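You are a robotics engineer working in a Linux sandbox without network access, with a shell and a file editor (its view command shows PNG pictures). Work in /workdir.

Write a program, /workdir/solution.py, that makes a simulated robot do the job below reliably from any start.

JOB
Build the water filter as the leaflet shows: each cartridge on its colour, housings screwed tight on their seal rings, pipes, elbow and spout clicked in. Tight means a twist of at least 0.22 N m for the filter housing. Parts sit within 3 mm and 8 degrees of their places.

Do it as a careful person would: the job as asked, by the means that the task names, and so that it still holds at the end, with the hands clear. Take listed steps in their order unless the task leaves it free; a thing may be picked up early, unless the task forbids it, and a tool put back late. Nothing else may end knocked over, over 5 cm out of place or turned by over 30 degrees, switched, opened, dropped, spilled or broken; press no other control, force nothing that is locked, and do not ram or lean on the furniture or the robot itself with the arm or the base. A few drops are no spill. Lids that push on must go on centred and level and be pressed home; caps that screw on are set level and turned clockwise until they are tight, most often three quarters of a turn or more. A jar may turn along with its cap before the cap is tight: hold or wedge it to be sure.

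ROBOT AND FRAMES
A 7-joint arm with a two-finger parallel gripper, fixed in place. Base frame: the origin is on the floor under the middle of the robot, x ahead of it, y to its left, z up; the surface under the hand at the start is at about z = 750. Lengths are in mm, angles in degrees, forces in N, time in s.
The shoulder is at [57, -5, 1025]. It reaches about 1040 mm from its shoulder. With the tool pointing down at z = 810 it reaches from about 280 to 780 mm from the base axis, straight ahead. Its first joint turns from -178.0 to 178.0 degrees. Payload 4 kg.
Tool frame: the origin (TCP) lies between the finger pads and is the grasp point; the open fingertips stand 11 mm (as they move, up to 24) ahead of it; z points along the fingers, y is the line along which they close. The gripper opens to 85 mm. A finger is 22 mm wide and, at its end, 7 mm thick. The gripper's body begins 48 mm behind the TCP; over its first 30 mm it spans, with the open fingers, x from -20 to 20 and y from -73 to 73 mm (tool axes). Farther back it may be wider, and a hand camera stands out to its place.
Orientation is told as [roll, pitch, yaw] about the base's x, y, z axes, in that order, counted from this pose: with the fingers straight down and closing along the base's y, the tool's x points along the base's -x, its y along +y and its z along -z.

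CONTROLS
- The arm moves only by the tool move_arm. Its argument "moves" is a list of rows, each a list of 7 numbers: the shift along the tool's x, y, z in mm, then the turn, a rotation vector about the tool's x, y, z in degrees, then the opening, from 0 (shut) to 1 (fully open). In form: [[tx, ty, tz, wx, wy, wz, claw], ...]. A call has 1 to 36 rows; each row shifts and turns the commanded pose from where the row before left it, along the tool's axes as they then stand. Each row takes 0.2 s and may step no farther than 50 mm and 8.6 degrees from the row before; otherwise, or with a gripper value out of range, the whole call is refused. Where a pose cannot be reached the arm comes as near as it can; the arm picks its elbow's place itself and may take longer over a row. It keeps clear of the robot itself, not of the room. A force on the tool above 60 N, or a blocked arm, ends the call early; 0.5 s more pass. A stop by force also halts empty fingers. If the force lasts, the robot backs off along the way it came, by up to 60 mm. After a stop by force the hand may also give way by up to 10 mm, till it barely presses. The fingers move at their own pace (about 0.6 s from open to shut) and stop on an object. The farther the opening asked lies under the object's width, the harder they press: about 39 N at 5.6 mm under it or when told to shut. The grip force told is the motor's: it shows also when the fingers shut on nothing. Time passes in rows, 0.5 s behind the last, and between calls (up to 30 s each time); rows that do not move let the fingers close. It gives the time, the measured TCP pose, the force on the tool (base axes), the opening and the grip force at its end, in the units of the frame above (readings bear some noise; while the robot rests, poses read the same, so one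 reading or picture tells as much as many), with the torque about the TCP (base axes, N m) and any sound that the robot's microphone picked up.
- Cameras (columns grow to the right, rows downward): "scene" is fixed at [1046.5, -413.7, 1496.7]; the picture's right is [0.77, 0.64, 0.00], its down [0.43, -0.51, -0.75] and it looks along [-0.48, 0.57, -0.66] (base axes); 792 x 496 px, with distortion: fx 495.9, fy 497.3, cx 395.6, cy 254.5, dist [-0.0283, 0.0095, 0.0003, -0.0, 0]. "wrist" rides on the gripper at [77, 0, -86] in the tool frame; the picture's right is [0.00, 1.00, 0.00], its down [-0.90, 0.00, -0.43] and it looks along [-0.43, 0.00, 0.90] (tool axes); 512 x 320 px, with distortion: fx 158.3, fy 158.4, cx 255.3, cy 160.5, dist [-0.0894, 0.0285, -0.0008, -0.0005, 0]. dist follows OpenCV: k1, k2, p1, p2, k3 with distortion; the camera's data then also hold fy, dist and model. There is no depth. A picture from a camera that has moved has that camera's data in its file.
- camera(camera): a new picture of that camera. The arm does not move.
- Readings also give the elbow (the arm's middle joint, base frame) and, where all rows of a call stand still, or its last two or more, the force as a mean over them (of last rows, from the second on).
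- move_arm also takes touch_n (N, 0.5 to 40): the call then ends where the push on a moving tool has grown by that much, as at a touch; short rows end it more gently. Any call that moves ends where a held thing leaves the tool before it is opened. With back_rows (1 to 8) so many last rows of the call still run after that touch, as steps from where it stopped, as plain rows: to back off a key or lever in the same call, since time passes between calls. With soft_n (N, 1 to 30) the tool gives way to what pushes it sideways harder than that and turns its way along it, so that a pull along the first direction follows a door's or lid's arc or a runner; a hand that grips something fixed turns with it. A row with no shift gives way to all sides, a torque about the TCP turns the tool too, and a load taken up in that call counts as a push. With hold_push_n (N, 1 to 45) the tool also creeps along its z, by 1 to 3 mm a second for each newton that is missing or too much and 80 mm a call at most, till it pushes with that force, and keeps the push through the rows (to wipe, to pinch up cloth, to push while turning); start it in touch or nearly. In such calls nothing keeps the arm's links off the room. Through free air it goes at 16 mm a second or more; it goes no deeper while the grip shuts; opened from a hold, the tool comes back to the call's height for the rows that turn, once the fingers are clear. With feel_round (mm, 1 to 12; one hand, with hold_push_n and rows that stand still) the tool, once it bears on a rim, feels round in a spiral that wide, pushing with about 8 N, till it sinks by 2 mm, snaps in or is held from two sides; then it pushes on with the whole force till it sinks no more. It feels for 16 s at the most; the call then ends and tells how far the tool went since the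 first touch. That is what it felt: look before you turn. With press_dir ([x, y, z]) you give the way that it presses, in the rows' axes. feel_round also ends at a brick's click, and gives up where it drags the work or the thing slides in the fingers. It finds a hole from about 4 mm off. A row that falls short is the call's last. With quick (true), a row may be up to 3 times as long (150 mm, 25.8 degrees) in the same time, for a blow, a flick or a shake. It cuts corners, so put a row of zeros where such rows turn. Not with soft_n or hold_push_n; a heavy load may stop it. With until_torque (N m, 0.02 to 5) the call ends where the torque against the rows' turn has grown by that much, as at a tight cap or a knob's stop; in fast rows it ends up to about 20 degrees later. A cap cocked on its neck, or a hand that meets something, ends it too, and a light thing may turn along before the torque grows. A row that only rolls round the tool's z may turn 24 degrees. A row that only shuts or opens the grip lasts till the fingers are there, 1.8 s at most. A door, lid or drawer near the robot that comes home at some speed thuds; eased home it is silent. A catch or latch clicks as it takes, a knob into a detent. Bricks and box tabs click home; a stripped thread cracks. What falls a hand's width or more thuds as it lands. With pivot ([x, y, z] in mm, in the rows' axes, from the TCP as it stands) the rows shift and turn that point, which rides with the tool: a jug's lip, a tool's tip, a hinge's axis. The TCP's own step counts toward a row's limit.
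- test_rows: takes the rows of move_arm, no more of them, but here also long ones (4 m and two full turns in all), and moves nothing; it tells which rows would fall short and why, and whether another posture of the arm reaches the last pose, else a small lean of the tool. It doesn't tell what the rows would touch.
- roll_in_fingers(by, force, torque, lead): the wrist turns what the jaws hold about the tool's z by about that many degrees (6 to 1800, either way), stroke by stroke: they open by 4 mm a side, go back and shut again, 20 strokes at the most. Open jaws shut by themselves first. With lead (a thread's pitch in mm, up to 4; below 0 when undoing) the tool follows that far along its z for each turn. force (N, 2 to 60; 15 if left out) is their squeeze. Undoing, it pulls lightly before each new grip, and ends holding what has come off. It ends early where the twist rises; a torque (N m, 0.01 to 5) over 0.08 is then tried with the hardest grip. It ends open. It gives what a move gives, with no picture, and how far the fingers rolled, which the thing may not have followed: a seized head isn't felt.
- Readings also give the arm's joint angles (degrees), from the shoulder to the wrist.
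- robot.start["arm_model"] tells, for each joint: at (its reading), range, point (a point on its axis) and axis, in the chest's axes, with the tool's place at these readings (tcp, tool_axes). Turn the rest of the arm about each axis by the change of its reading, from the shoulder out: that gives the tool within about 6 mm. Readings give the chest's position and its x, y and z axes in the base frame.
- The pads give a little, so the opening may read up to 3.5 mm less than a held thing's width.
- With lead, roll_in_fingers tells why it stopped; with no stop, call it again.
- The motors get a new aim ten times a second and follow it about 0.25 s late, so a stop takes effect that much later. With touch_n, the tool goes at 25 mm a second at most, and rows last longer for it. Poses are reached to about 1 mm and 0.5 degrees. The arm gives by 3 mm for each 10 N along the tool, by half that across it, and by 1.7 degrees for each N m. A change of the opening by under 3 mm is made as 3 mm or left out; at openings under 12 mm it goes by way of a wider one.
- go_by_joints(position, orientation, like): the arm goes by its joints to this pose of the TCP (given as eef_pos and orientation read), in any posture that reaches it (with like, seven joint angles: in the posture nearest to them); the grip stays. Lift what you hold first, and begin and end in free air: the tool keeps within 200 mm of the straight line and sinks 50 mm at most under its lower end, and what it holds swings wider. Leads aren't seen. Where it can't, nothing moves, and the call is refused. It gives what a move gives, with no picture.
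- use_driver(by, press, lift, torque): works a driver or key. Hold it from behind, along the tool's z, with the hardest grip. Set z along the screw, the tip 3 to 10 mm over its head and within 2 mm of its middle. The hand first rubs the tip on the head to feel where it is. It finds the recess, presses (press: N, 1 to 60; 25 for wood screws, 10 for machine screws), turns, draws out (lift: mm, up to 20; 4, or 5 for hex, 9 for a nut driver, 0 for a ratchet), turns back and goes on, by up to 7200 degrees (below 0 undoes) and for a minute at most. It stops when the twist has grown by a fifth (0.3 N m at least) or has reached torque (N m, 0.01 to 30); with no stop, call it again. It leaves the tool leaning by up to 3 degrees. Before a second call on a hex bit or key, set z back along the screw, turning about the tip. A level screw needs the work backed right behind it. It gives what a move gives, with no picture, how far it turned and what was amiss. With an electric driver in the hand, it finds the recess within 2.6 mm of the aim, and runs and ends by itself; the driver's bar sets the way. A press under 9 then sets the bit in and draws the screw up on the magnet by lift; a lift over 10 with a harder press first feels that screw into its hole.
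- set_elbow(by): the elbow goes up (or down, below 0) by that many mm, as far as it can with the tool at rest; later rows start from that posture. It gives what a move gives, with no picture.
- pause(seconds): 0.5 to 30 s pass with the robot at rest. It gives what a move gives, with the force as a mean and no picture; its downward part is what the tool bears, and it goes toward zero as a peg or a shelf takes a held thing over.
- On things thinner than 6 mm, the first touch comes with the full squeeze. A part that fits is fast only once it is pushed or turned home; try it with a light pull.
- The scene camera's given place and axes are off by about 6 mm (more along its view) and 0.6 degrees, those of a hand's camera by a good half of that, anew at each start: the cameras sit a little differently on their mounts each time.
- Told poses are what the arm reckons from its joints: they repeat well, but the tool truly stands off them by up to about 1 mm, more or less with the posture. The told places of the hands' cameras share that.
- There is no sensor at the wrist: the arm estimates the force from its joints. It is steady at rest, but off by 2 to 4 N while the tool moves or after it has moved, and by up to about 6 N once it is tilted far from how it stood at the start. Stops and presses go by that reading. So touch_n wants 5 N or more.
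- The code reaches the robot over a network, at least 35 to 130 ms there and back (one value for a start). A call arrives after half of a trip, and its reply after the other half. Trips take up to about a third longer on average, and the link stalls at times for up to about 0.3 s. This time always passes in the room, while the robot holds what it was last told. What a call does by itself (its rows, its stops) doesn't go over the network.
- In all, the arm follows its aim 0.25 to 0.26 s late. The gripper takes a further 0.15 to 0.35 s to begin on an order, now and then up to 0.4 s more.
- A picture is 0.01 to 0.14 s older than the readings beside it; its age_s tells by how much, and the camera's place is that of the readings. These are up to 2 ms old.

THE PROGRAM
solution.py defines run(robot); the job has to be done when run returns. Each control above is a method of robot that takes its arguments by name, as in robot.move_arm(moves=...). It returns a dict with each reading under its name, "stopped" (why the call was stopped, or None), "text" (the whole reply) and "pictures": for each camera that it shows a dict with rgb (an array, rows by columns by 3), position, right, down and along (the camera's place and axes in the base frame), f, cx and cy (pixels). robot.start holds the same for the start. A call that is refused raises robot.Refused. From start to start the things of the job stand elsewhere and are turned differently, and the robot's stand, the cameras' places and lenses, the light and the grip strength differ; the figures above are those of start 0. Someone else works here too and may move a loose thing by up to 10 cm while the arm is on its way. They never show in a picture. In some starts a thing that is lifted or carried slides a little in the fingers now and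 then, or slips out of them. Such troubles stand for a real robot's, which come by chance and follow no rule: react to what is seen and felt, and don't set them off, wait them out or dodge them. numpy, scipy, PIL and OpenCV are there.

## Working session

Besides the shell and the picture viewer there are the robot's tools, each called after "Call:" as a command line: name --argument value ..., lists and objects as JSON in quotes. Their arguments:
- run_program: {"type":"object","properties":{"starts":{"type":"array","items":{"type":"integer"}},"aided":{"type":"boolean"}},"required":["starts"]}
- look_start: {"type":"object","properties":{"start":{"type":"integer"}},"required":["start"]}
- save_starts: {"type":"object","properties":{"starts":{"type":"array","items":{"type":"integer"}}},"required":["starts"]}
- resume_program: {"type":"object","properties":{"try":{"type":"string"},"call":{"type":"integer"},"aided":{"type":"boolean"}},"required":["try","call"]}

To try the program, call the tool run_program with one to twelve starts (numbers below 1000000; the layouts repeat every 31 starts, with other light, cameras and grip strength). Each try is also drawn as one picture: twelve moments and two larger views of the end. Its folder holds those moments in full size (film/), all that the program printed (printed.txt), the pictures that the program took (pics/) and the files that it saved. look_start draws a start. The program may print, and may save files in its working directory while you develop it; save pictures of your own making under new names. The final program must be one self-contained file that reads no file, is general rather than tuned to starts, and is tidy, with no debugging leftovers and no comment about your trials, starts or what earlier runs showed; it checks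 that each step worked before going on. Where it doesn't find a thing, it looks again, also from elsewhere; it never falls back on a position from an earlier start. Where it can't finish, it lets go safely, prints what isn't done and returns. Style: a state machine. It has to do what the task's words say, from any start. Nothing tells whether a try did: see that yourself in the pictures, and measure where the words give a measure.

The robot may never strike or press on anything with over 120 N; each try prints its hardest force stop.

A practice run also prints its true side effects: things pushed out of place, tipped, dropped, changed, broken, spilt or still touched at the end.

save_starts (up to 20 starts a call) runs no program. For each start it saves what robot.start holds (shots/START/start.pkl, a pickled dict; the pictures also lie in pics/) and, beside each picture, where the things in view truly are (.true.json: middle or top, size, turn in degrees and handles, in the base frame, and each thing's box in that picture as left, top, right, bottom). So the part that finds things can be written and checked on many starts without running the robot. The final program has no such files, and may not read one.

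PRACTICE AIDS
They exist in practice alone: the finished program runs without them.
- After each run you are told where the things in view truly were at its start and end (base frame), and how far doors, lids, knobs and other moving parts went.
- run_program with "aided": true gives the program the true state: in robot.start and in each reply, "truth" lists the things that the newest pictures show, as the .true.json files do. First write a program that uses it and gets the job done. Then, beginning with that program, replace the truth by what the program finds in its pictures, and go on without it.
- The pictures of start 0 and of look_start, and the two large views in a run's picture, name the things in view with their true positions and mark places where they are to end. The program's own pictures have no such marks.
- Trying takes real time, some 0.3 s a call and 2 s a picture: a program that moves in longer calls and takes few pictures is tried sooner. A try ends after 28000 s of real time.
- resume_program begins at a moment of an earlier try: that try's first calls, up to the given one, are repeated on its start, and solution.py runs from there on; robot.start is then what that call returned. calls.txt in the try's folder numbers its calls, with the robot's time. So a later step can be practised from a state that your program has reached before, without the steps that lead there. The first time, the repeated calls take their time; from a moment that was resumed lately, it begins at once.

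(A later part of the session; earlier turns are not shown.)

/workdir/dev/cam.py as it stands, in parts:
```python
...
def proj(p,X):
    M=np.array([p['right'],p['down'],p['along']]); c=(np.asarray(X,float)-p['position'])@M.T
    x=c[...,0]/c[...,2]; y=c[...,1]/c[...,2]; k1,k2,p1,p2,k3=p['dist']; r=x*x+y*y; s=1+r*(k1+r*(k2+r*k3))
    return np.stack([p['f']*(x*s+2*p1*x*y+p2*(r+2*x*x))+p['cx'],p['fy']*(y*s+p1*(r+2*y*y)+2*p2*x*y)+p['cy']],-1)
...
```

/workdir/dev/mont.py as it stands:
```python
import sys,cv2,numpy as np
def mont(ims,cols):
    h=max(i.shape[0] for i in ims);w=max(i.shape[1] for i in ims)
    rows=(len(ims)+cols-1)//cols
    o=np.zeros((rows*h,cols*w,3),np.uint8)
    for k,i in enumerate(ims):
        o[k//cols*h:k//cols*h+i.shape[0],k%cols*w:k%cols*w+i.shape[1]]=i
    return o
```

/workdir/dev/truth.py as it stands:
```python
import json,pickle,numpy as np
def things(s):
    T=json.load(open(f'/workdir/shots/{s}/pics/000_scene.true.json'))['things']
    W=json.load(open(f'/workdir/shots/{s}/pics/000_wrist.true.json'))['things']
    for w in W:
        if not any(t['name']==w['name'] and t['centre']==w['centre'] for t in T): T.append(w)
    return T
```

View /workdir/dev/z.png

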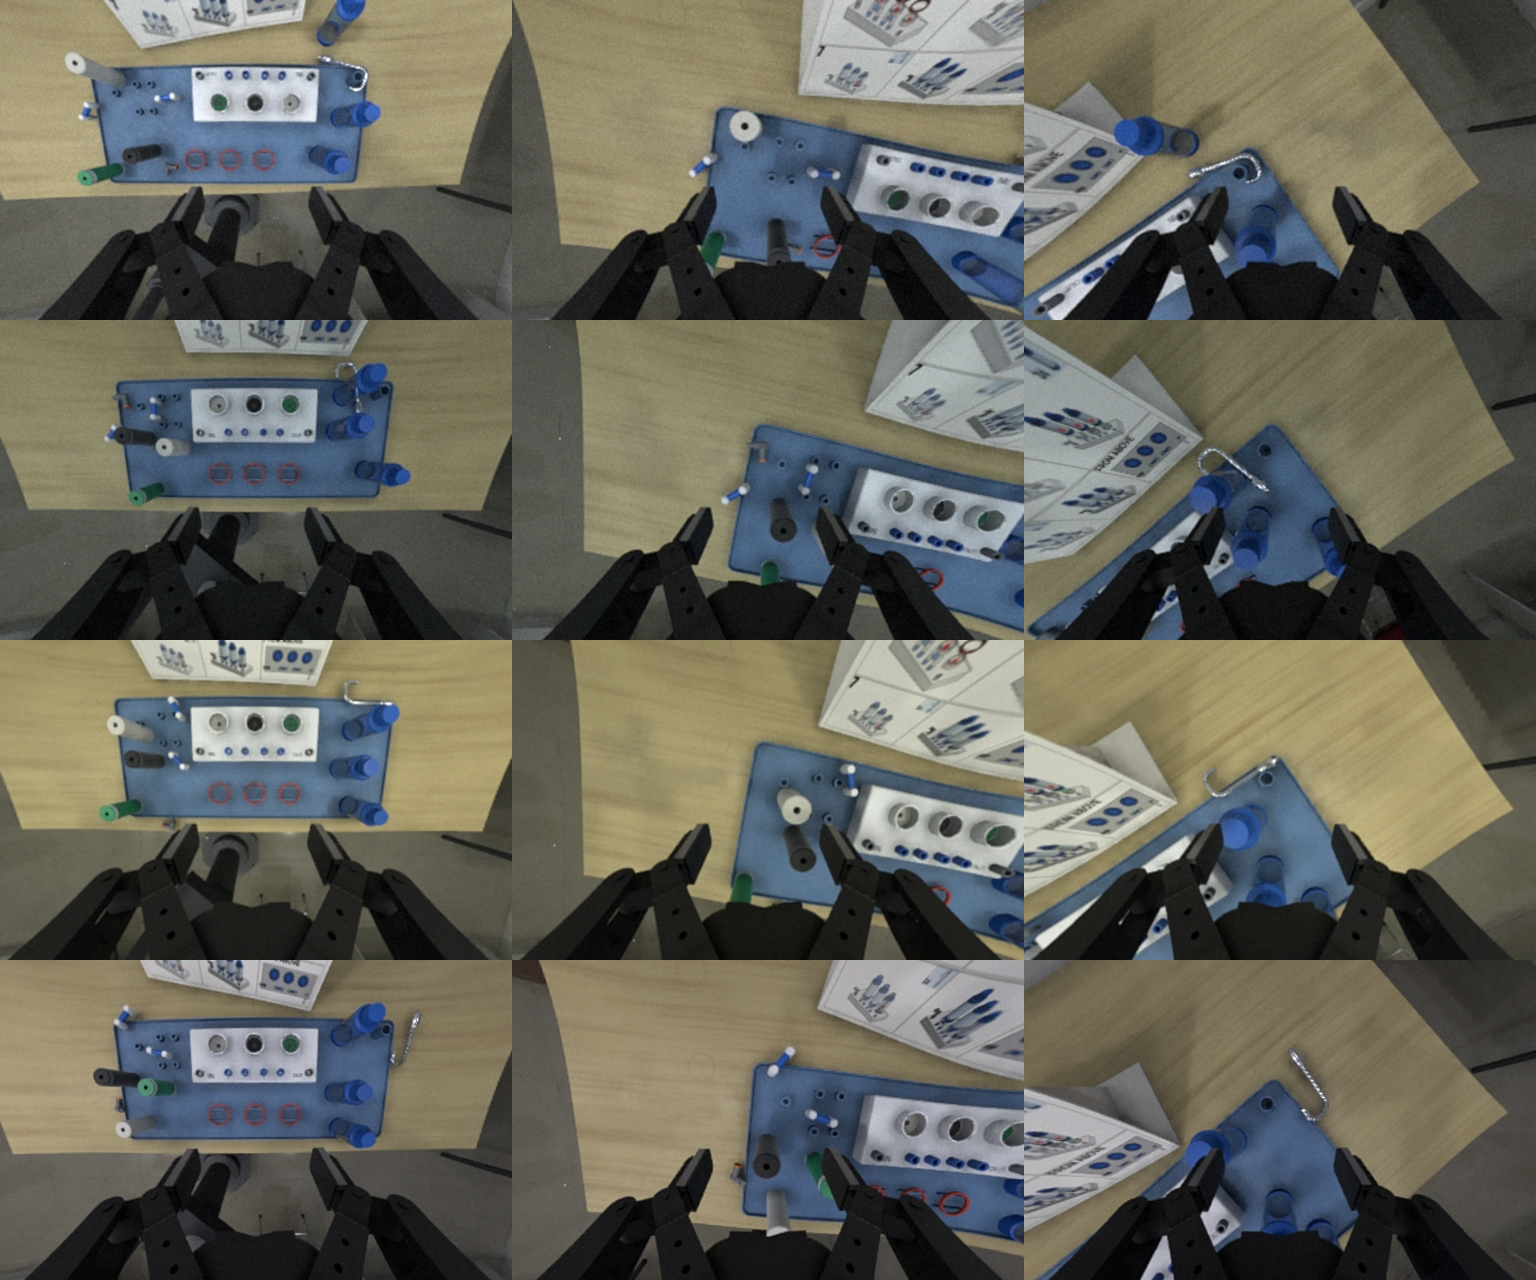

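```bash
cd /workdir; python3 - <<'E'
import sys; sys.path.insert(0,'/workdir/dev')
from mont import *; from cam import *; from truth import *
from scipy.spatial.transform import Rotation as Rot
np.set_printoptions(precision=2,suppress=True,linewidth=200)
def ch(c):
    c=np.log(np.asarray(c,float)+4); return np.stack([c[...,0]-c[...,1],c[...,2]-c[...,1],c.mean(-1)],-1)
for s in (1,3,5,6,14,16,20,22,24,26):
    P=pickle.load(open(f'runs/006_start{s}/pics.pkl','rb'))
    T=things(s); b=T[0]; B=Rot.from_euler('z',b['yaw'],degrees=True).as_matrix(); c=np.array(b['centre']);c[2]=755
    def samp(X,up=0):
        o=[]
        for p in P[1:]:
            u=proj(p,X)
            d=np.array(X)-p['position']
            if 20<u[0]<490 and 5<u[1]<180 and d@p['along']>0.55*np.linalg.norm(d): o.append(cv2.getRectSubPix(p['rgb'],(1,1),tuple(map(float,u)))[0,0])
        return ch(o) if o else np.zeros((1,3))
    w=samp(c+B@[0,-15,29]); W=np.median(w,0)
    g=lambda n:[t for t in T if t['name']==n]
    r=g('seal ring'); tr=(np.array(r[0]['centre'])+r[1]['centre'])/2-[0,0,11]
    out={'tray':samp(tr),'wood':samp(c+[-300,500,-5]),'hous':samp(np.array(g('filter housing')[-1]['centre'])+[0,0,63]),'bar':samp(np.array(g('link pipe')[0]['centre'])+[0,0,14]),'grn':samp(np.array(g('mineral cartridge')[0]['centre'])+[0,10,50]),'sed':samp(np.array(g('sediment cartridge')[0]['centre'])+[0,10,50]),'carb':samp(np.array(g('carbon cartridge')[0]['centre'])+[0,10,50])}
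    print(s,'W',W,w.std(0),*[k+str(np.median(v,0)-W) for k,v in out.items()])
ims=[]
for s in (1,6,22,24,5,26):
    P=pickle.load(open(f'runs/006_start{s}/pics.pkl','rb'))
    h=np.zeros((300,300))
    for p in P[1:]:
        k=ch(cv2.GaussianBlur(p['rgb'][:185].astype(np.float32),(0,0),.7)); k=k[k[...,2]>3.3]
        h+=np.histogram2d(-k[:,1],k[:,0],300,[[-1.3,1.3],[-1.3,1.3]])[0]
    im=cv2.resize(cv2.applyColorMap(np.uint8(np.clip(np.log1p(h)*30,0,255)),cv2.COLORMAP_INFERNO),(520,520))
    for v in range(60,520,100): im[v,::4]=128; im[::4,v]=128
    ims.append(im)
cv2.imwrite('dev/z.png',mont(ims,3))
E
```

```text
1 W [-0.03  0.03  4.99] [0.01 0.   0.05] tray[-0.2   0.21 -0.54] wood[ 0.11 -0.27 -0.3 ] hous[-0.47  0.56 -0.67] bar[-0.43  0.52 -0.63] grn[-0.45 -0.31 -0.53] sed[ 0.02 -0.08  0.04] carb[ 0.06  0.04 -1.27]
3 W [-0.09  0.08  4.99] [0.01 0.01 0.07] tray[-0.22  0.23 -0.63] wood[ 0.08 -0.31 -0.3 ] hous[-0.32  0.5  -0.7 ] bar[-0.34  0.42 -0.65] grn[-0.43 -0.28 -0.52] sed[ 0.01 -0.08  0.02] carb[-0.02 -0.02 -1.36]
5 W [-0.03  0.02  5.09] [0.01 0.01 0.05] tray[-0.21  0.22 -0.63] wood[ 0.08 -0.3  -0.4 ] hous[-0.38  0.52 -0.52] bar[-0.48  0.55 -0.73] grn[-0.59 -0.29 -0.71] sed[ 0.01 -0.06 -0.03] carb[ 0.   -0.02 -1.29]
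6 W [-0.06  0.04  4.82] [0.01 0.01 0.04] tray[-0.21  0.22 -0.57] wood[ 0.1  -0.31 -0.28] hous[-0.52  0.56 -0.69] bar[-0.45  0.5  -0.72] grn[-0.5  -0.28 -0.51] sed[ 0.02 -0.06 -0.  ] carb[ 0.03 -0.03 -1.12]
14 W [-0.1   0.03  5.06] [0.   0.   0.08] tray[-0.22  0.21 -0.68] wood[ 0.08 -0.3  -0.33] hous[-0.41  0.51 -0.67] bar[-0.49  0.55 -0.87] grn[-0.52 -0.28 -0.57] sed[ 0.01 -0.06 -0.04] carb[-0.    0.01 -1.25]
16 W [-0.05  0.06  5.03] [0.01 0.01 0.06] tray[-0.21  0.21 -0.56] wood[ 0.09 -0.3  -0.3 ] hous[-0.26  0.42 -0.47] bar[-0.45  0.53 -0.69] grn[-0.58 -0.29 -0.64] sed[ 0.01 -0.07 -0.01] carb[ 0.    0.01 -1.21]
20 W [-0.03  0.01  5.01] [0.   0.01 0.03] tray[-0.23  0.21 -0.64] wood[ 0.09 -0.31 -0.32] hous[-0.47  0.55 -0.66] bar[-0.4   0.46 -0.68] grn[-0.52 -0.29 -0.51] sed[ 0.02 -0.07  0.06] carb[ 0.   -0.   -1.23]
22 W [-0.02 -0.03  5.09] [0.01 0.   0.07] tray[-0.21  0.2  -0.63] wood[ 0.09 -0.3  -0.44] hous[-0.34  0.49 -0.61] bar[-0.5   0.54 -0.72] grn[-0.56 -0.29 -0.67] sed[ 0.01 -0.06 -0.04] carb[ 0.02  0.01 -1.27]
24 W [-0.02  0.07  4.86] [0.01 0.01 0.07] tray[-0.22  0.22 -0.54] wood[ 0.1  -0.3  -0.22] hous[-0.37  0.51 -0.56] bar[-0.47  0.58 -0.73] grn[-0.56 -0.31 -0.53] sed[ 0.02 -0.07  0.05] carb[ 0.04  0.01 -1.14]
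26 W [-0.04  0.02  4.8 ] [0.01 0.01 0.07] tray[-0.23  0.22 -0.65] wood[ 0.11 -0.3  -0.32] hous[-0.34  0.51 -0.65] bar[-0.4   0.52 -0.62] grn[-0.63 -0.32 -0.61] sed[ 0.01 -0.07 -0.02] carb[ 0.01 -0.02 -1.18]
```

View /workdir/dev/z.png

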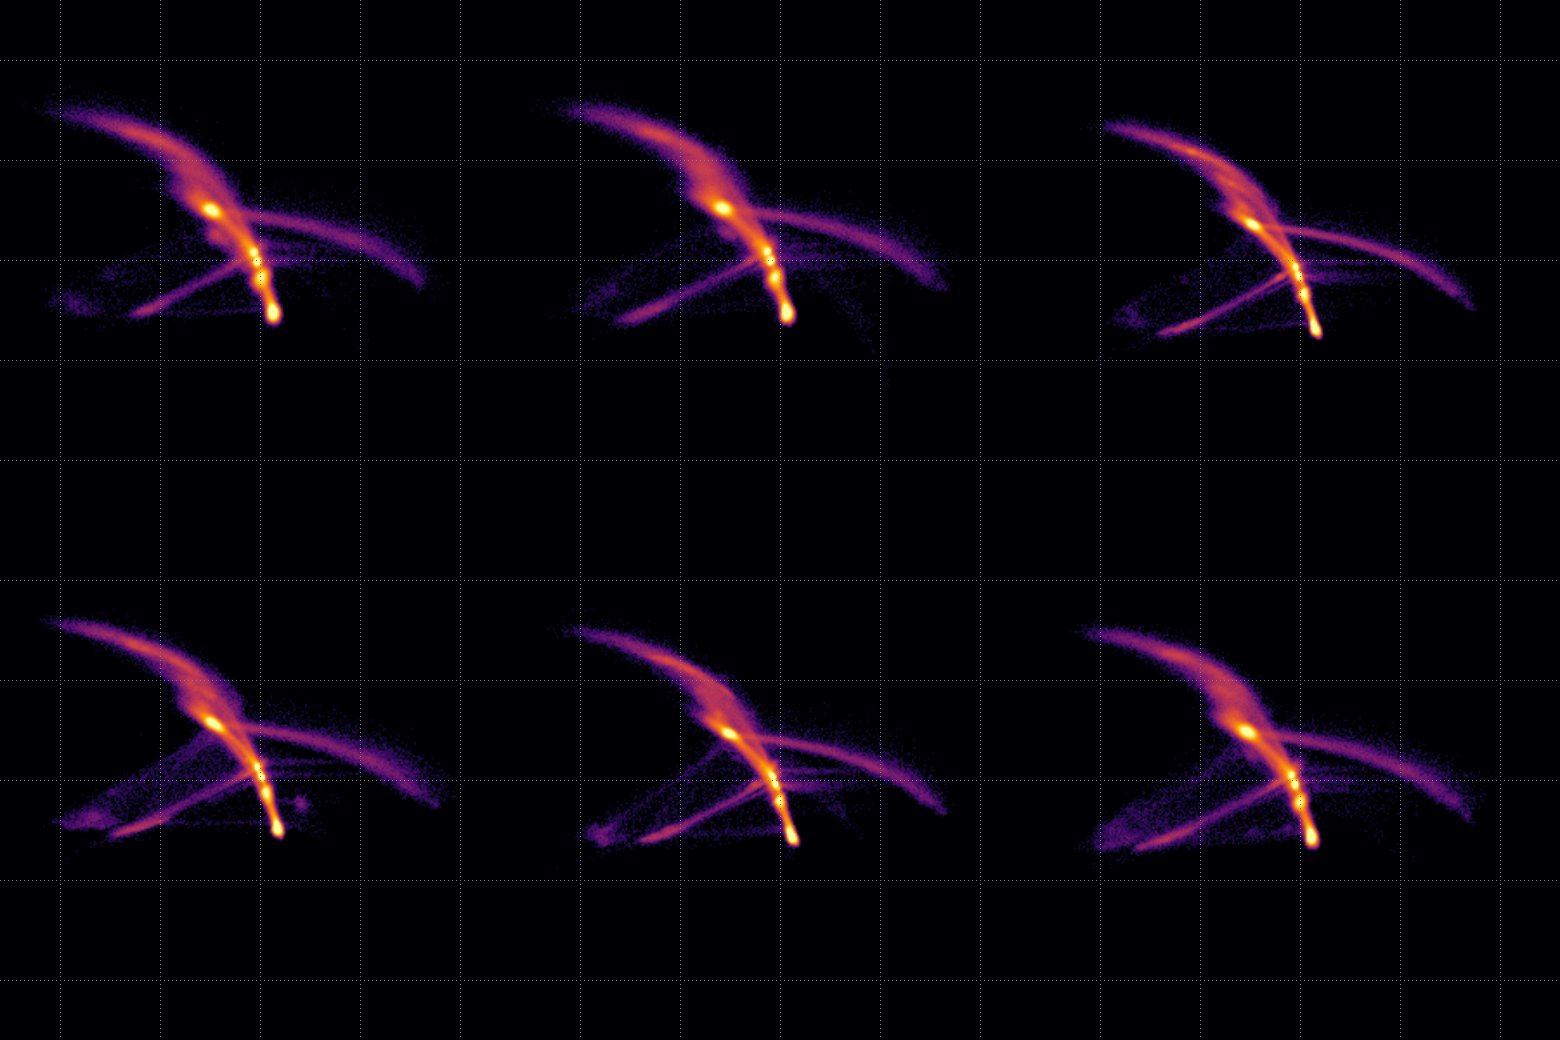

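```bash
cd /workdir; mkdir -p src; cat > src/a_head.py <<'E'
"""Build the three-stage water filter of the leaflet.

The hand camera finds every part by its colours and its shape, and measures it again in the fingers.
A state machine takes the parts in the leaflet's order: pipes, elbow, seal rings, cartridges, housings, spout.
Lengths are in mm, angles in degrees, forces in N. A pose is a 4 x 4 matrix in the robot's base frame.
"""
from collections import namedtuple
from dataclasses import dataclass, field
from enum import Enum, auto

import cv2
import numpy as np
from scipy.optimize import least_squares
from scipy.spatial.transform import Rotation

cv2.setNumThreads(1)

# ---------------------------------------------------------------------------------------------- poses

X, Y, Z = np.eye(3)


def unit(v):
    v = np.asarray(v, float)
    return v / np.maximum(np.linalg.norm(v, axis=-1, keepdims=True), 1e-9)


def pose(rotation=np.eye(3), position=(0, 0, 0)):
    out = np.eye(4)
    out[:3, :3], out[:3, 3] = rotation, position
    return out


def shift(x, y=None, z=None):
    return pose(position=x if y is None else (x, y, z))


def turn(axis, angle):
    return pose(Rotation.from_rotvec(unit(axis) * angle, degrees=True).as_matrix())


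def twist(six):
    """The pose given by a shift and a rotation vector."""
    return pose(cv2.Rodrigues(np.radians(six[3:6]))[0], six[:3])


def untwist(T):
    return np.r_[T[:3, 3], Rotation.from_matrix(T[:3, :3]).as_rotvec(degrees=True)]


def inverse(T):
    return pose(T[:3, :3].T, -T[:3, :3].T @ T[:3, 3])


def apply(T, points):
    return np.asarray(points, float) @ T[:3, :3].T + T[:3, 3]


def about(point, T):
    """The motion T, carried out about a point instead of the origin."""
    return shift(point) @ T @ shift(-np.asarray(point, float))


def angle_between(a, b):
    return float(np.degrees(np.arccos(np.clip(unit(a) @ unit(b), -1, 1))))


def aligning(a, b):
    """The smallest turn that takes direction a to direction b."""
    axis = np.cross(a, b)
    return turn(axis if np.linalg.norm(axis) > 1e-9 else np.cross(a, [0.6, 0.48, 0.64]), angle_between(a, b))


def bearing(v):
    return float(np.degrees(np.arctan2(v[1], v[0])))


def heading(angle):
    return np.array([np.cos(np.radians(angle)), np.sin(np.radians(angle)), 0.0])


def wrap(angle):
    return (angle + 180) % 360 - 180


def ramp(value, zero, one):
    return np.clip((value - zero) / (one - zero), 0, 1)


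E
cat > src/b_shape.py <<'E'
# ---------------------------------------------------------------------------------------------- shapes

WHITE, GREY, BLACK, CHROME, BLUE, GREEN, RED, SHADE, CLEAR = range(9)
NOTHING = -1

Rod = namedtuple('Rod', 'start end radius colour bore', defaults=[0.0])


def post(low, high, radius, colour, bore=0.0, at=(0, 0)):
    return Rod((*at, low), (*at, high), radius, colour, bore)


class Shape:
    """A solid made of coloured rods and tubes."""

    def __init__(self, rods):
        self.rods = rods
        self.start = np.array([rod.start for rod in rods], float)
        span = np.array([rod.end for rod in rods], float) - self.start
        self.length, self.axis = np.linalg.norm(span, axis=1), unit(span)
        self.radius, self.colour, self.bore = (np.array(column) for column in list(zip(*rods))[2:])
        self.skin = self._skin(4.0)
        self.middle = (self.skin.min(0) + self.skin.max(0)) / 2
        self.reach = np.linalg.norm(self.skin - self.middle, axis=1).max()

    def _circle(self, index, radius, spacing):
        """Radial directions round a rod, about `spacing` apart at that radius."""
        axis = self.axis[index]
        u = unit(np.cross(axis, X if abs(axis[0]) < 0.9 else Y))
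        angles = np.linspace(0, 2 * np.pi, 4 * max(2, round(np.pi * radius / spacing / 2)), endpoint=False)
        return np.outer(np.cos(angles), u) + np.outer(np.sin(angles), np.cross(axis, u))

    def _skin(self, spacing):
        points = []
        for i, rod in enumerate(self.rods):
            ring = self._circle(i, rod.radius, spacing) * rod.radius
            for along in np.linspace(0, self.length[i], 2 + int(self.length[i] / spacing / 1.5)):
                points.append(self.start[i] + along * self.axis[i] + ring)
        return np.vstack(points)

    def distance(self, points):
        """The distance of points from the solid; negative inside."""
        offset = np.asarray(points)[:, None] - self.start
        along = np.einsum('nmk,mk->nm', offset, self.axis)
        radial = np.sqrt(np.maximum(np.einsum('nmk,nmk->nm', offset, offset) - along ** 2, 0))
        across = np.maximum(radial - self.radius, np.where(self.bore > 0, self.bore - radial, -np.inf))
        beyond = np.maximum(-along, along - self.length)
        outside = np.hypot(np.maximum(across, 0), np.maximum(beyond, 0))
        return (outside + np.minimum(np.maximum(across, beyond), 0)).min(1)

    def cast(self, eye, rays):
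        """How far unit rays from the eye go until they hit, and the colour that they hit."""
        offset = eye - self.start
        height = np.einsum('mk,mk->m', offset, self.axis)
        offset = offset - height[:, None] * self.axis
        climb = rays @ self.axis.T
        climb = np.where(np.abs(climb) < 1e-6, 1e-6, climb)
        ends = -height / climb, (self.length - height) / climb
        square = np.maximum(1 - climb ** 2, 1e-9)
        nearest = -(rays @ offset.T) / square
        miss = np.einsum('mk,mk->m', offset, offset) - nearest ** 2 * square

        def crossing(radius):
            half = np.sqrt(np.maximum(radius ** 2 - miss, 0) / square)
            return nearest - half, nearest + half

        (near, far), (bore_near, bore_far) = crossing(self.radius), crossing(self.bore)
        enter, leave = np.maximum(near, np.minimum(*ends)), np.minimum(far, np.maximum(*ends))
        hollow = (self.bore > 0) & (enter > bore_near) & (enter < bore_far)
        enter = np.where(hollow, bore_far, enter)
        enter = np.where((enter < leave) & (enter > 0), enter, np.inf)
        rows, first = np.arange(len(rays)), enter.argmin(1)
        depth = enter[rows, first]
        colour = np.where(hollow[rows, first], SHADE, self.colour[first])
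        return depth, np.where(np.isfinite(depth), colour, NOTHING)

    def contours(self, eye, spacing):
        """Points on the rods' rims and flanks as seen from the eye, with tangents and the rods' colours."""
        points, tangents, colours = [], [], []

        def add(new, tangent, colour):
            points.append(new)
            tangents.append(np.broadcast_to(tangent, new.shape))
            colours.append(np.full(len(new), colour))

        for i, rod in enumerate(self.rods):
            start, axis, length = self.start[i], self.axis[i], self.length[i]
            for radius in (rod.radius, rod.bore) if rod.bore else (rod.radius,):
                ring = self._circle(i, radius, spacing)
                for along in (0, length):
                    add(start + along * axis + radius * ring, np.cross(axis, ring), rod.colour)
            toward = (eye - start) - axis * ((eye - start) @ axis)
            cosine = rod.radius / max(np.linalg.norm(toward), 1e-6)
            if cosine < 1:
                count = max(1, round(length * np.linalg.norm(toward) / np.linalg.norm(eye - start) / spacing))
                line = start + np.outer((np.arange(count) + 0.5) / count * length, axis)
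                for side in (-1, 1):
                    out = unit(toward) * cosine + side * np.cross(axis, unit(toward)) * np.sqrt(1 - cosine ** 2)
                    add(line + rod.radius * out, axis, rod.colour)
        return np.vstack(points), np.vstack(tangents), np.concatenate(colours)


E
cat > src/d_view.py <<'E'
# ---------------------------------------------------------------------------------------------- pictures

TRAY_TINT, WOOD_TINT = np.array([-0.215, 0.215, -0.60]), np.array([0.095, -0.30, -0.32])


def tints(rgb):
    """Per pixel: log red/green, log blue/green and log brightness."""
    logs = np.log(cv2.GaussianBlur(rgb.astype(np.float32), (0, 0), 0.6) + 4)
    return np.dstack([logs[..., 0] - logs[..., 1], logs[..., 2] - logs[..., 1], logs.mean(2)])


def white_point(tint):
    """The tint that white has in a picture, judged by the tray and the table; None if neither shows."""
    pixels = tint[::2, ::2].reshape(-1, 3)
    pixels = pixels[pixels[:, 2] > 3.6]
    guesses, counts = [], []
    for known in (TRAY_TINT, WOOD_TINT):
        guess, near = known + [-0.04, 0.03, 0], []
        for width in (0.14, 0.1, 0.07, 0.05):
            near = pixels[np.linalg.norm(pixels[:, :2] - guess[:2], axis=1) < width]
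            if len(near):
                guess = np.median(near, axis=0)
        if len(near) > 600:
            guesses.append(guess - known)
            counts.append(np.sqrt(len(near)))
    return np.average(guesses, axis=0, weights=counts) if guesses else None


class View:
    """A picture with its camera model and, per pixel, how well it matches each colour."""

    def __init__(self, picture, white=None):
        self.told = pose(np.array([picture['right'], picture['down'], picture['along']]).T, picture['position'])
        self.told[:3, :3] = Rotation.from_matrix(self.told[:3, :3]).as_matrix()
        self.pose = self.told
        self.focus = np.array([picture['f'], picture.get('fy', picture['f'])])
        self.centre = np.array([picture['cx'], picture['cy']])
        self.lens = np.array(picture.get('dist', np.zeros(5)), float)
        self.rgb = np.array(picture['rgb'], np.uint8)
        self.free = np.ones(self.rgb.shape[:2], np.uint8)
        tint = tints(self.rgb)
        self.white = white_point(tint)
        if self.white is None:
            self.white = np.array([-0.04, 0.03, 5.0]) if white is None else white
        elif white is not None:
            self.white = np.r_[white[:2], (white[2] + self.white[2]) / 2]
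        red, blue, light = np.moveaxis(tint - self.white.astype(np.float32), 2, 0)
        hue = np.hypot(red, blue + 0.02)
        neutral = ramp(hue, 0.22, 0.12)
        self.tray = ramp(np.hypot(red - TRAY_TINT[0], blue - TRAY_TINT[1]), 0.14, 0.08)
        self.wood = ramp(np.hypot(red - WOOD_TINT[0], blue - WOOD_TINT[1]), 0.14, 0.08)
        self.match = {
            WHITE: neutral * ramp(light, -0.85, -0.45),
            GREY: neutral * ramp(light, -1.6, -1.3) * ramp(light, -0.15, -0.45),
            BLACK: ramp(hue, 0.27, 0.17) * ramp(light, -0.8, -1.05),
            CHROME: np.maximum(ramp(hue, 0.24, 0.12) * ramp(light, -1.2, -0.7), ramp(light, -0.12, 0.1) * (1 - self.wood)),
            BLUE: ramp(blue, 0.28, 0.42),
            GREEN: ramp(red, -0.12, -0.28) * ramp(blue, 0.08, -0.08),
            RED: ramp(red, 0.14, 0.32),
            SHADE: ramp(light, -0.1, -1.2),
        }

    def project(self, points, camera=None):
        """The pixels of points; those that the lens cannot show land far outside the picture."""
        camera = self.pose if camera is None else camera
        local = (points - camera[:3, 3]) @ camera[:3, :3]
        depth = np.maximum(local[..., 2], 1e-3)
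        x, y = np.clip(local[..., 0] / depth, -3, 3), np.clip(local[..., 1] / depth, -3, 3)
        k1, k2, p1, p2, k3 = self.lens
        rr = x * x + y * y
        capped = np.minimum(rr, 3.6)
        scale = 1 + capped * (k1 + capped * (k2 + capped * k3))
        return np.stack([x * scale + 2 * p1 * x * y + p2 * (rr + 2 * x * x),
                         y * scale + 2 * p2 * x * y + p1 * (rr + 2 * y * y)], -1) * self.focus + self.centre

    def rays(self, pixels):
        matrix = np.array([[self.focus[0], 0, self.centre[0]], [0, self.focus[1], self.centre[1]], [0, 0, 1]])
        flat = cv2.undistortPointsIter(np.reshape(pixels, (-1, 1, 2)).astype(float), matrix, self.lens, None, None,
                                       (cv2.TERM_CRITERIA_COUNT, 12, 0))[:, 0]
        return unit(np.c_[flat, np.ones(len(flat))]) @ self.pose[:3, :3].T

    @staticmethod
    def sample(image, pixels):
        """An image's values at an array (rows, columns, 2) of pixels; zero outside it."""
        return cv2.remap(image, pixels.astype(np.float32), None, cv2.INTER_LINEAR)

    def shows(self, pixels):
        return self.sample(self.free, pixels) > 0


# ---------------------------------------------------------------------------------------------- fitting

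Edges = namedtuple('Edges', 'view points pixels normals weights sought')
Fit = namedtuple('Fit', 'pose support count spread')


def visible_contours(view, shape, T, blockers):
    """Points where the shape's colour should end in a view: places, pixels, outward normals and colours."""
    eye = apply(inverse(T), view.pose[:3, 3])
    pixel_size = np.linalg.norm(eye - shape.middle) / view.focus[0]
    points, tangents, colours = shape.contours(eye, max(2.0 * pixel_size, shape.reach / 40))
    depth = np.linalg.norm(points - eye, axis=1)
    aside = unit(np.cross(tangents, points - eye)) * (depth / view.focus[0])[:, None]
    probes = [shape.cast(eye, unit(points + step * aside - eye))[1] for step in (-1.5, -0.4, 0.4, 1.5)]
    keep = (probes[0] == probes[1]) & (probes[2] == probes[3]) & (probes[1] != probes[2])
    keep &= shape.cast(eye, unit(points - eye))[0] > depth - 3
    flip = probes[2] == colours
    keep &= (flip | (probes[1] == colours)) & (colours != CLEAR)
    beyond = np.where(flip, probes[1], probes[2])[keep]
    aside = np.where(flip[:, None], -aside, aside)[keep]
    points, tangents, colours = points[keep], tangents[keep], colours[keep]
    world = apply(T, points)
    pixels = view.project(world)
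    along = unit(view.project(apply(T, points + 0.1 * tangents)) - pixels)
    normals = along[:, ::-1] * [1, -1]
    normals *= np.sign(((view.project(apply(T, points + aside)) - pixels) * normals).sum(1))[:, None]
    keep = np.ones(len(points), bool)
    if len(points):
        keep = view.shows(pixels[:, None] + normals[:, None] * [[-2], [2]]).all(1)
    for other, place in blockers:
        eye, local = apply(inverse(place), view.pose[:3, 3]), apply(inverse(place), world)
        keep &= other.cast(eye, unit(local - eye))[0] > np.linalg.norm(local - eye, axis=1) - 2
    return points[keep], pixels[keep], normals[keep], colours[keep], beyond[keep]


def find_edges(view, shape, T, reach, blockers=()):
    """Search across the shape's expected contours, up to `reach` pixels, for the true ones."""
    points, pixels, normals, colours, beyond = visible_contours(view, shape, T, blockers)
    if not len(points):
        return Edges(view, points, pixels, normals, np.zeros(0), 0)
    steps = np.arange(-2 * reach - 6, 2 * reach + 7) / 2
    lines = pixels[:, None] + steps[None, :, None] * normals[:, None]
    along = normals[:, None, ::-1] * [1, -1]
    image = view.rgb.astype(np.float32) / np.exp(view.white[2])
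    profile = sum(view.sample(image, lines + side * along) for side in (-0.8, 0, 0.8)) / 3
    change = np.zeros_like(profile)
    change[:, 1:-1] = profile[:, 2:] - profile[:, :-2]
    grey = change.mean(2, keepdims=True)
    slope = np.sqrt(grey[..., 0] ** 2 + 4 * ((change - grey) ** 2).sum(2))
    inside = np.zeros(lines.shape[:2], np.float32)
    for colour in np.unique(colours):
        inside[colours == colour] = view.sample(view.match[colour], lines[colours == colour])
    if (beyond == SHADE).any():
        inside[beyond == SHADE] = 1 - view.sample(view.match[SHADE], lines[beyond == SHADE])
    drop = cv2.filter2D(inside, -1, np.array([[1, 1, 1, 1, 0, 0, 0, -1, -1, -1, -1]], np.float32) / 4)
    score = np.sqrt(slope) * np.maximum(drop, 0) * view.shows(lines) * (np.abs(steps) <= reach)
    best = (score * np.exp(-0.5 * (steps / reach) ** 2)).argmax(1)
    rows = np.arange(len(points))
    best = np.clip(best, 3, len(steps) - 4)
    strength = score[rows, best]
    best += slope[rows[:, None], best[:, None] + np.arange(-2, 3)].argmax(1) - 2
    before, peak, after = (slope[rows, best + k] for k in (-1, 0, 1))
    offset = steps[best] + 0.25 * np.clip((before - after) / np.minimum(before - 2 * peak + after, -1e-6), -1, 1)
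    weights = ramp(strength, 0.02, 0.15)
    seen = weights > 0
    return Edges(view, points[seen], (pixels + offset[:, None] * normals)[seen], normals[seen], weights[seen], len(points))


def edge_errors(edges, T, camera=None):
    return ((edges.view.project(apply(T, edges.points), camera) - edges.pixels) * edges.normals).sum(1)


def softened(errors, scale):
    """Errors whose squares grow only slowly beyond `scale`, so that false edges count little."""
    return np.sign(errors) * scale * np.sqrt(np.log1p((errors / scale) ** 2))


def fit_pose(shape, guess, views, slack, blockers=(), reaches=(6, 5, 4, 3, 2, 2), frame=np.eye(4), starts=None):
    """Fit a shape to its edges in the views.

    slack tells how far the pose is expected to differ from the guess: shifts along and turns about the axes of
    `frame`, about the shape's middle.
    """
    frame = pose(frame[:3, :3], apply(guess, shape.middle))
    relative, slack = inverse(frame) @ guess, np.r_[slack, 0.15]
    state = np.zeros(7) if starts is None else np.r_[untwist(inverse(frame) @ starts @ inverse(relative)), 0]
    found, spread = [], slack[:6]

    def errors(state):
        T = frame @ twist(state) @ relative
        return np.concatenate([edge_errors(edges, T) + state[6] for edges in found])

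    for reach in reaches:
        found = [find_edges(view, shape, frame @ twist(state) @ relative, reach, blockers) for view in views]
        weights = np.concatenate([edges.weights for edges in found])
        if len(weights) < 6:
            return Fit(guess, 0.0, 0, slack[:6])
        for _ in range(3):
            now = errors(state)
            slopes = np.array([(errors(state + step) - now) / 0.05 for step in 0.05 * np.eye(7)]).T
            trust = weights / (1 + (now / (0.25 * reach)) ** 2) / 0.6 ** 2
            stiffness = (slopes.T * trust) @ slopes + np.diag(slack ** -2.0)
            state = state - np.linalg.solve(stiffness, (slopes.T * trust) @ now + state / slack ** 2)
        spread = np.sqrt(np.diag(np.linalg.inv(stiffness)))[:6]
    agreeing = float((np.sqrt(weights) * (np.abs(errors(state)) < 1.0)).sum())
    return Fit(frame @ twist(state) @ relative, agreeing / sum(edges.sought for edges in found), int(agreeing), spread)


E
cat > dev/lib.py <<'E'
import glob,sys,pickle,json,time
sys.path.insert(0,'/workdir/dev')
for f in sorted(glob.glob('/workdir/src/[a-z]_*.py')): exec(compile(open(f).read(),f,'exec'))
from mont import mont
from truth import things
np.set_printoptions(precision=2,suppress=True,linewidth=200)
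def overlay(view,items,target,half,n=400,edges=(),gain=1.4):
    """undistorted crop aimed at target with model contours (items: list of (shape,T))"""
    P=view.pose; z=unit(target-P[:3,3]); x=unit(P[:3,0]-z*(z@P[:3,0])); y=np.cross(z,x)
    g=np.linspace(-half,half,n); G=target+g[None,:,None]*x+g[:,None,None]*y
    uv=view.project(G).astype(np.float32)
    im=cv2.convertScaleAbs(cv2.remap(np.ascontiguousarray(view.rgb[:,:,::-1]),uv,None,cv2.INTER_CUBIC),alpha=gain*150/np.exp(view.white[2]))
    D=np.linalg.norm(target-P[:3,3])
    def dot(r,c):
        q=np.c_[r@x,r@y]/(r@z)[:,None]*D; q=(q+half)/(2*half)*(n-1)
        for u in q:
            if abs(u).max()<5000: cv2.circle(im,(int(u[0]*16),int(u[1]*16)),16,c,-1,cv2.LINE_AA,4)
    for sh,T in items:
        pts=visible_contours(view,sh,T,())[0]
        if len(pts): dot(apply(T,pts)-P[:3,3],(0,255,255))
    for e in edges:
        if len(e.pixels): dot(view.rays(e.pixels),(0,0,255))
    return im
def tpose(t,z=None):
    c=np.array(t['centre'],float)
    if z is not None: c[2]=z
    return shift(c)@turn(Z,t['yaw'])
def hand_mask_rough(v):
    v.free[186:]=0; v.free[186:255,205:305]=1
E
cat > dev/geo_base.py <<'E'
exec(open('/workdir/dev/lib.py').read())
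names=['top','x1','x2','ys','bh','br','bb','xg','yg','gh','gr','gb','xn','yn','nh','nr','nb']
g0=np.array([29,21.5,61.5,-41,43,9,5,130,-41,47,8,4.5,85,21,48,24,20.5])
def mk(g):
    top,x1,x2,ys,bh,br,bb,xg,yg,gh,gr,gb,xn,yn,nh,nr,nb=g
    return Shape([post(top,bh,br,BLUE,bb,(x,ys)) for x in(-x2,-x1,x1,x2)]+[post(top,gh,gr,GREY,gb,(x,yg)) for x in(-xg,xg)]+[post(top,nh,nr,WHITE,nb,(x,yn)) for x in(-xn,0,xn)])
def param(sh,pts):
    # express contour points in (rod, fraction, radial dir, inner?) for re-evaluation
    off=pts[:,None]-sh.start; al=np.einsum('nmk,mk->nm',off,sh.axis); rad=off-al[...,None]*sh.axis; r=np.linalg.norm(rad,axis=2)
    out=np.maximum(np.maximum(-al,al-sh.length),0)
    do=abs(r-sh.radius)+out; di=np.where(sh.bore>0,abs(r-sh.bore)+out,9)
    i=np.minimum(do,di).argmin(1); n=np.arange(len(pts))
    return i,al[n,i]/sh.length[i],unit(rad[n,i]),di[n,i]<do[n,i]
def unparam(sh,P):
    i,f,d,inn=P
    return sh.start[i]+sh.axis[i]*(f*sh.length[i])[:,None]+d*np.where(inn,sh.bore[i],sh.radius[i])[:,None]
if __name__=='__main__':
  for s in (29,18):
    P=[p for p in pickle.load(open(f'/workdir/runs/005_start{s}/pics.pkl','rb')) if p['name']=='base']
    V=[View(p) for p in P]
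    for v in V: hand_mask_rough(v)
    T0=tpose(things(s)[0],755); x=np.r_[np.zeros(12),g0,np.zeros(6*len(V))]; ng=len(g0)
    for reach in (6,5,4,3,2,2,2):
        sh=mk(x[12:12+ng]); T=T0@twist(x[:6])
        for k,v in enumerate(V): v.pose=v.told@twist(x[6:12])@twist(x[12+ng+6*k:][:6])
        E=[find_edges(v,sh,T,reach) for v in V]; PP=[param(sh,e.points) for e in E]
        def res(x):
            Shape._skin=lambda s,a:s.start
            sh=mk(x[12:12+ng]); T=T0@twist(x[:6]); r=[]
            for k,(e,pp) in enumerate(zip(E,PP)):
                r.append(softened(edge_errors(e._replace(points=unparam(sh,pp)),T,e.view.told@twist(x[6:12])@twist(x[12+ng+6*k:][:6])),reach/4)*np.sqrt(e.weights)/.5)
            return np.concatenate(r+[x[:6]/[2,2,.01,.01,.01,1],x[6:12]/[3,3,3,.4,.4,.4],(x[12:12+ng]-g0)/8,x[12+ng:]/np.tile([.4,.4,.4,.06,.06,.06],len(V))])
        x=least_squares(res,x,max_nfev=4).x
    print(s,x[:6],x[6:12]); print(dict(zip(names,np.round(x[12:12+ng],2).tolist()))); print(x[12+ng:].reshape(-1,6).std(0),np.median(abs(res(x)))*.5)
    pickle.dump(x[6:12],open(f'/workdir/dev/cal{s}.pkl','wb'))
  cv2.imwrite('/workdir/dev/z.png',mont([overlay(V[k],[(sh,T)],apply(T,[dx,-10,40]),75,800,[E[k]]) for k,dx in((3,80),(12,-70))],2))
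E
time python3 dev/geo_base.py
```

```text
29 [-0.42  0.03  0.   -0.    0.01  0.05] [-1.54  1.06 -3.8   0.09  0.16 -0.02]
{'top': 35.16, 'x1': 22.52, 'x2': 62.51, 'ys': -41.48, 'bh': 48.11, 'br': 8.76, 'bb': 4.67, 'xg': 131.95, 'yg': -41.42, 'gh': 48.34, 'gr': 8.83, 'gb': 4.85, 'xn': 84.97, 'yn': 22.36, 'nh': 50.83, 'nr': 35.64, 'nb': 20.14}
[0.21 0.11 0.18 0.02 0.02 0.03] 0.17030900067679972
18 [-0.51 -0.22  0.   -0.   -0.   -0.02] [ 0.63 -0.59  0.42  0.27  0.23  0.08]
{'top': 35.86, 'x1': 22.5, 'x2': 62.46, 'ys': -42.8, 'bh': 48.82, 'br': 8.65, 'bb': 4.58, 'xg': 131.85, 'yg': -42.78, 'gh': 48.93, 'gr': 8.77, 'gb': 4.76, 'xn': 84.97, 'yn': 21.0, 'nh': 51.41, 'nr': 35.12, 'nb': 20.07}
[0.18 0.14 0.18 0.02 0.02 0.03] 0.18123917198229092
real	0m12.616s
user	0m18.053s
sys	0m0.391s
```

View /workdir/dev/z.png

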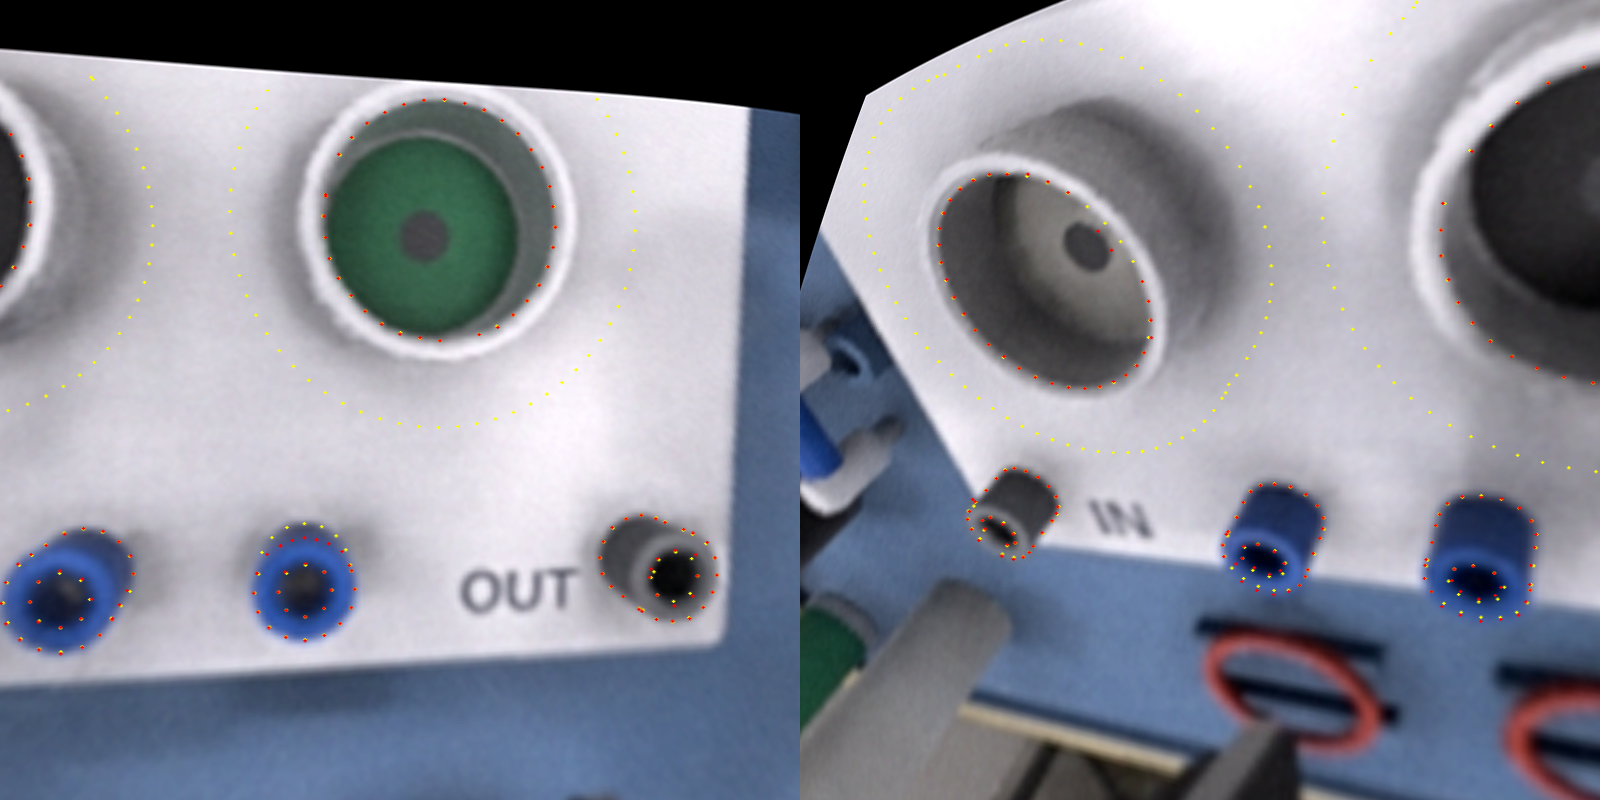

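```bash
cd /workdir
cat > dev/geo_parts.py <<'E'
exec(open('/workdir/dev/geo_base.py').read().split("if __name__")[0])
def load(s,name):
    c=pickle.load(open(f'/workdir/dev/cal{s}.pkl','rb'))
    V=[]
    for p in pickle.load(open(f'/workdir/runs/005_start{s}/pics.pkl','rb')):
        if name is None or p['name'] in name:
            v=View(p); v.pose=v.told@twist(c); hand_mask_rough(v); v.tp=p['tp']; V.append(v)
    return V
def geofit(mk,g0,inst,reaches=(6,5,4,3,2,2,2),sg=3,slack=[5,5,3,15,15,15]):
    ng=len(g0); g0=np.array(g0,float); x=np.r_[g0,np.zeros(6*len(inst))]; mid=mk(g0).middle
    PT=lambda x,k: about(apply(inst[k][0],mid),twist(x[ng+6*k:][:6]))@inst[k][0]
    for it,reach in enumerate(reaches):
        sh=mk(x[:ng]); E=[[find_edges(v,sh,PT(x,k),reach) for v in V] for k,(T,V) in enumerate(inst)]
        PP=[[param(sh,e.points) for e in ee] for ee in E]
        def res(x):
            sh=mk(x[:ng]); r=[]
            for k in range(len(inst)):
                for e,pp in zip(E[k],PP[k]):
                    if len(e.points): r.append(softened(edge_errors(e._replace(points=unparam(sh,pp)),PT(x,k)),reach/4)*np.sqrt(e.weights)/.5)
            return np.concatenate(r+[(x[:ng]-g0)/(sg if it>1 else .05),x[ng:]/np.tile(slack,len(inst))])
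        x=least_squares(res,x,max_nfev=5).x
    print(x[:ng],'med',np.median(abs(res(x)))*.5)
    for k in range(len(inst)): print('  ',apply(PT(x,k),mid),PT(x,k)[:3,2],x[ng+6*k:][:6])
    return mk(x[:ng]),[PT(x,k) for k in range(len(inst))],E
def mkpipe(g):
    d,h,s,rs,rb,zb,rbar=g
    return Shape([r for x in(-d,d) for r in(post(0,s,rs,WHITE,0,(x,0)),post(s,h,rb,WHITE,0,(x,0)))]+[Rod((-d,0,zb),(d,0,zb),rbar,BLUE)])
def mkelbow(g):
    h,s,rs,rb,za,ra,la,lc,rc=g
    return Shape([post(0,s,rs,GREY),post(s,h,rb,GREY),Rod((0,0,za),(-la,0,za),ra,GREY),Rod((-la,0,za),(-lc,0,za),rc,RED)])
def mkspout(g):
    s,rs,c,rc,rt,zt,R,ze=g
    a=np.radians(np.linspace(0,180,9)); arc=[(0,-R+R*np.cos(t),zt+R*np.sin(t)) for t in a]+[(0,-2*R,ze)]
    return Shape([post(0,s,rs,CHROME),post(s,c,rc,CHROME),post(c,zt,rt,CHROME)]+[Rod(p,q,rt,CHROME) for p,q in zip(arc,arc[1:])])
def bestinit(sh,t,V,rests):
    out=[]
    for Rr in rests:
        T=tpose(t)@Rr@shift(-sh.middle); f=fit_pose(sh,T,V,[5,5,3,10,10,10]); out.append((f.support,f.pose))
    print([round(o[0],2) for o in out])
    return max(out,key=lambda o:o[0])[1]
if __name__=='__main__':
    ims=[]
    for name,mk,g0,rests in [('link pipe',mkpipe,[20,37,11,4,8,29,6.5],[np.eye(4)]),
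        ('inlet elbow',mkelbow,[37,11,4,7.5,29,7,26,29,8],[turn(Z,a)@turn(X,b) for a in(0,90,180,270) for b in(90,-90)]),
        ('filter spout',mkspout,[12,4,40,10,5,114,25,105],[turn(Z,a)@turn(Y,b) for a in(0,90,180,270) for b in(90,-90)])]:
        inst=[]
        for s in (29,18):
            VV=load(s,[name]); 
            for t in things(s):
                if t['name']==name:
                    V=[v for v in VV if np.linalg.norm((v.tp-t['centre'])[:2])<40]
                    if V:
                        if name=='link pipe': V+=[v for v in load(s,['base']) if v.shows(v.project(np.array([[t['centre']]],float))).all()]
                        inst.append((bestinit(mk(g0),t,V,rests),V))
        sh,Ts,E=geofit(mk,g0,inst)
        for k in (0,-1) if name!='filter spout' else (0,):
            for j in ((0,1,2) if name=='filter spout' else (1,-1)): ims.append(overlay(inst[k][1][j],[(sh,Ts[k])],apply(Ts[k],sh.middle),sh.reach*1.2,400,[E[k][j]]))
    cv2.imwrite('/workdir/dev/z.png',mont(ims,4))
E
time python3 dev/geo_parts.py
```

```text
[0.64]
[0.65]
[0.7]
[0.64]
[20.06 29.88  7.16 -0.04  7.95 24.84  6.25] med 0.2621043402022154
   [406.59 412.5  776.85] [-0.01 -0.    1.  ] [-0.04  0.22  5.44 -0.07  0.68  0.27]
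   [391.85 280.12 776.8 ] [ 0.   -0.01  1.  ] [ 0.11  0.46  4.98  1.24 -1.04 -0.03]
   [384.27 503.29 777.45] [-0.01  0.01  1.  ] [-0.03  0.13  5.52 -0.71  0.54 -0.36]
   [296.28 448.34 778.25] [-0.08  0.02  1.  ] [-0.48  0.1   4.53  0.94 -0.23  0.1 ]
[0.83, 0.29, 0.23, 0.25, 0.23, 0.34, 0.24, 0.42]
[0.79, 0.25, 0.21, 0.22, 0.19, 0.3, 0.2, 0.41]
[35.45 11.56  4.45  7.75 28.68  7.02 25.43 29.19  7.77] med 0.24014716776851575
   [119.05 341.19 756.42] [-0.94  0.33  0.04] [-0.31  0.18 -0.36 -1.19  6.73 -0.36]
   [278.09 571.57 763.21] [ 0.67  0.75 -0.02] [ 0.64  0.14 -0.1  -1.54  1.71 -0.4 ]
[0.67, 0.24, 0.01, 0.07, 0.13, 0.36, 0.07, 0.02]
[ 10.47   2.61  37.4    7.58   3.67 111.76  25.1  105.43] med 0.39289228793231445
   [600.55 -96.54 768.68] [ 0.55 -0.83 -0.  ] [ 0.96 -1.31  0.7   0.02  0.87 -0.  ]
real	0m14.290s
user	0m18.610s
sys	0m0.566s
```

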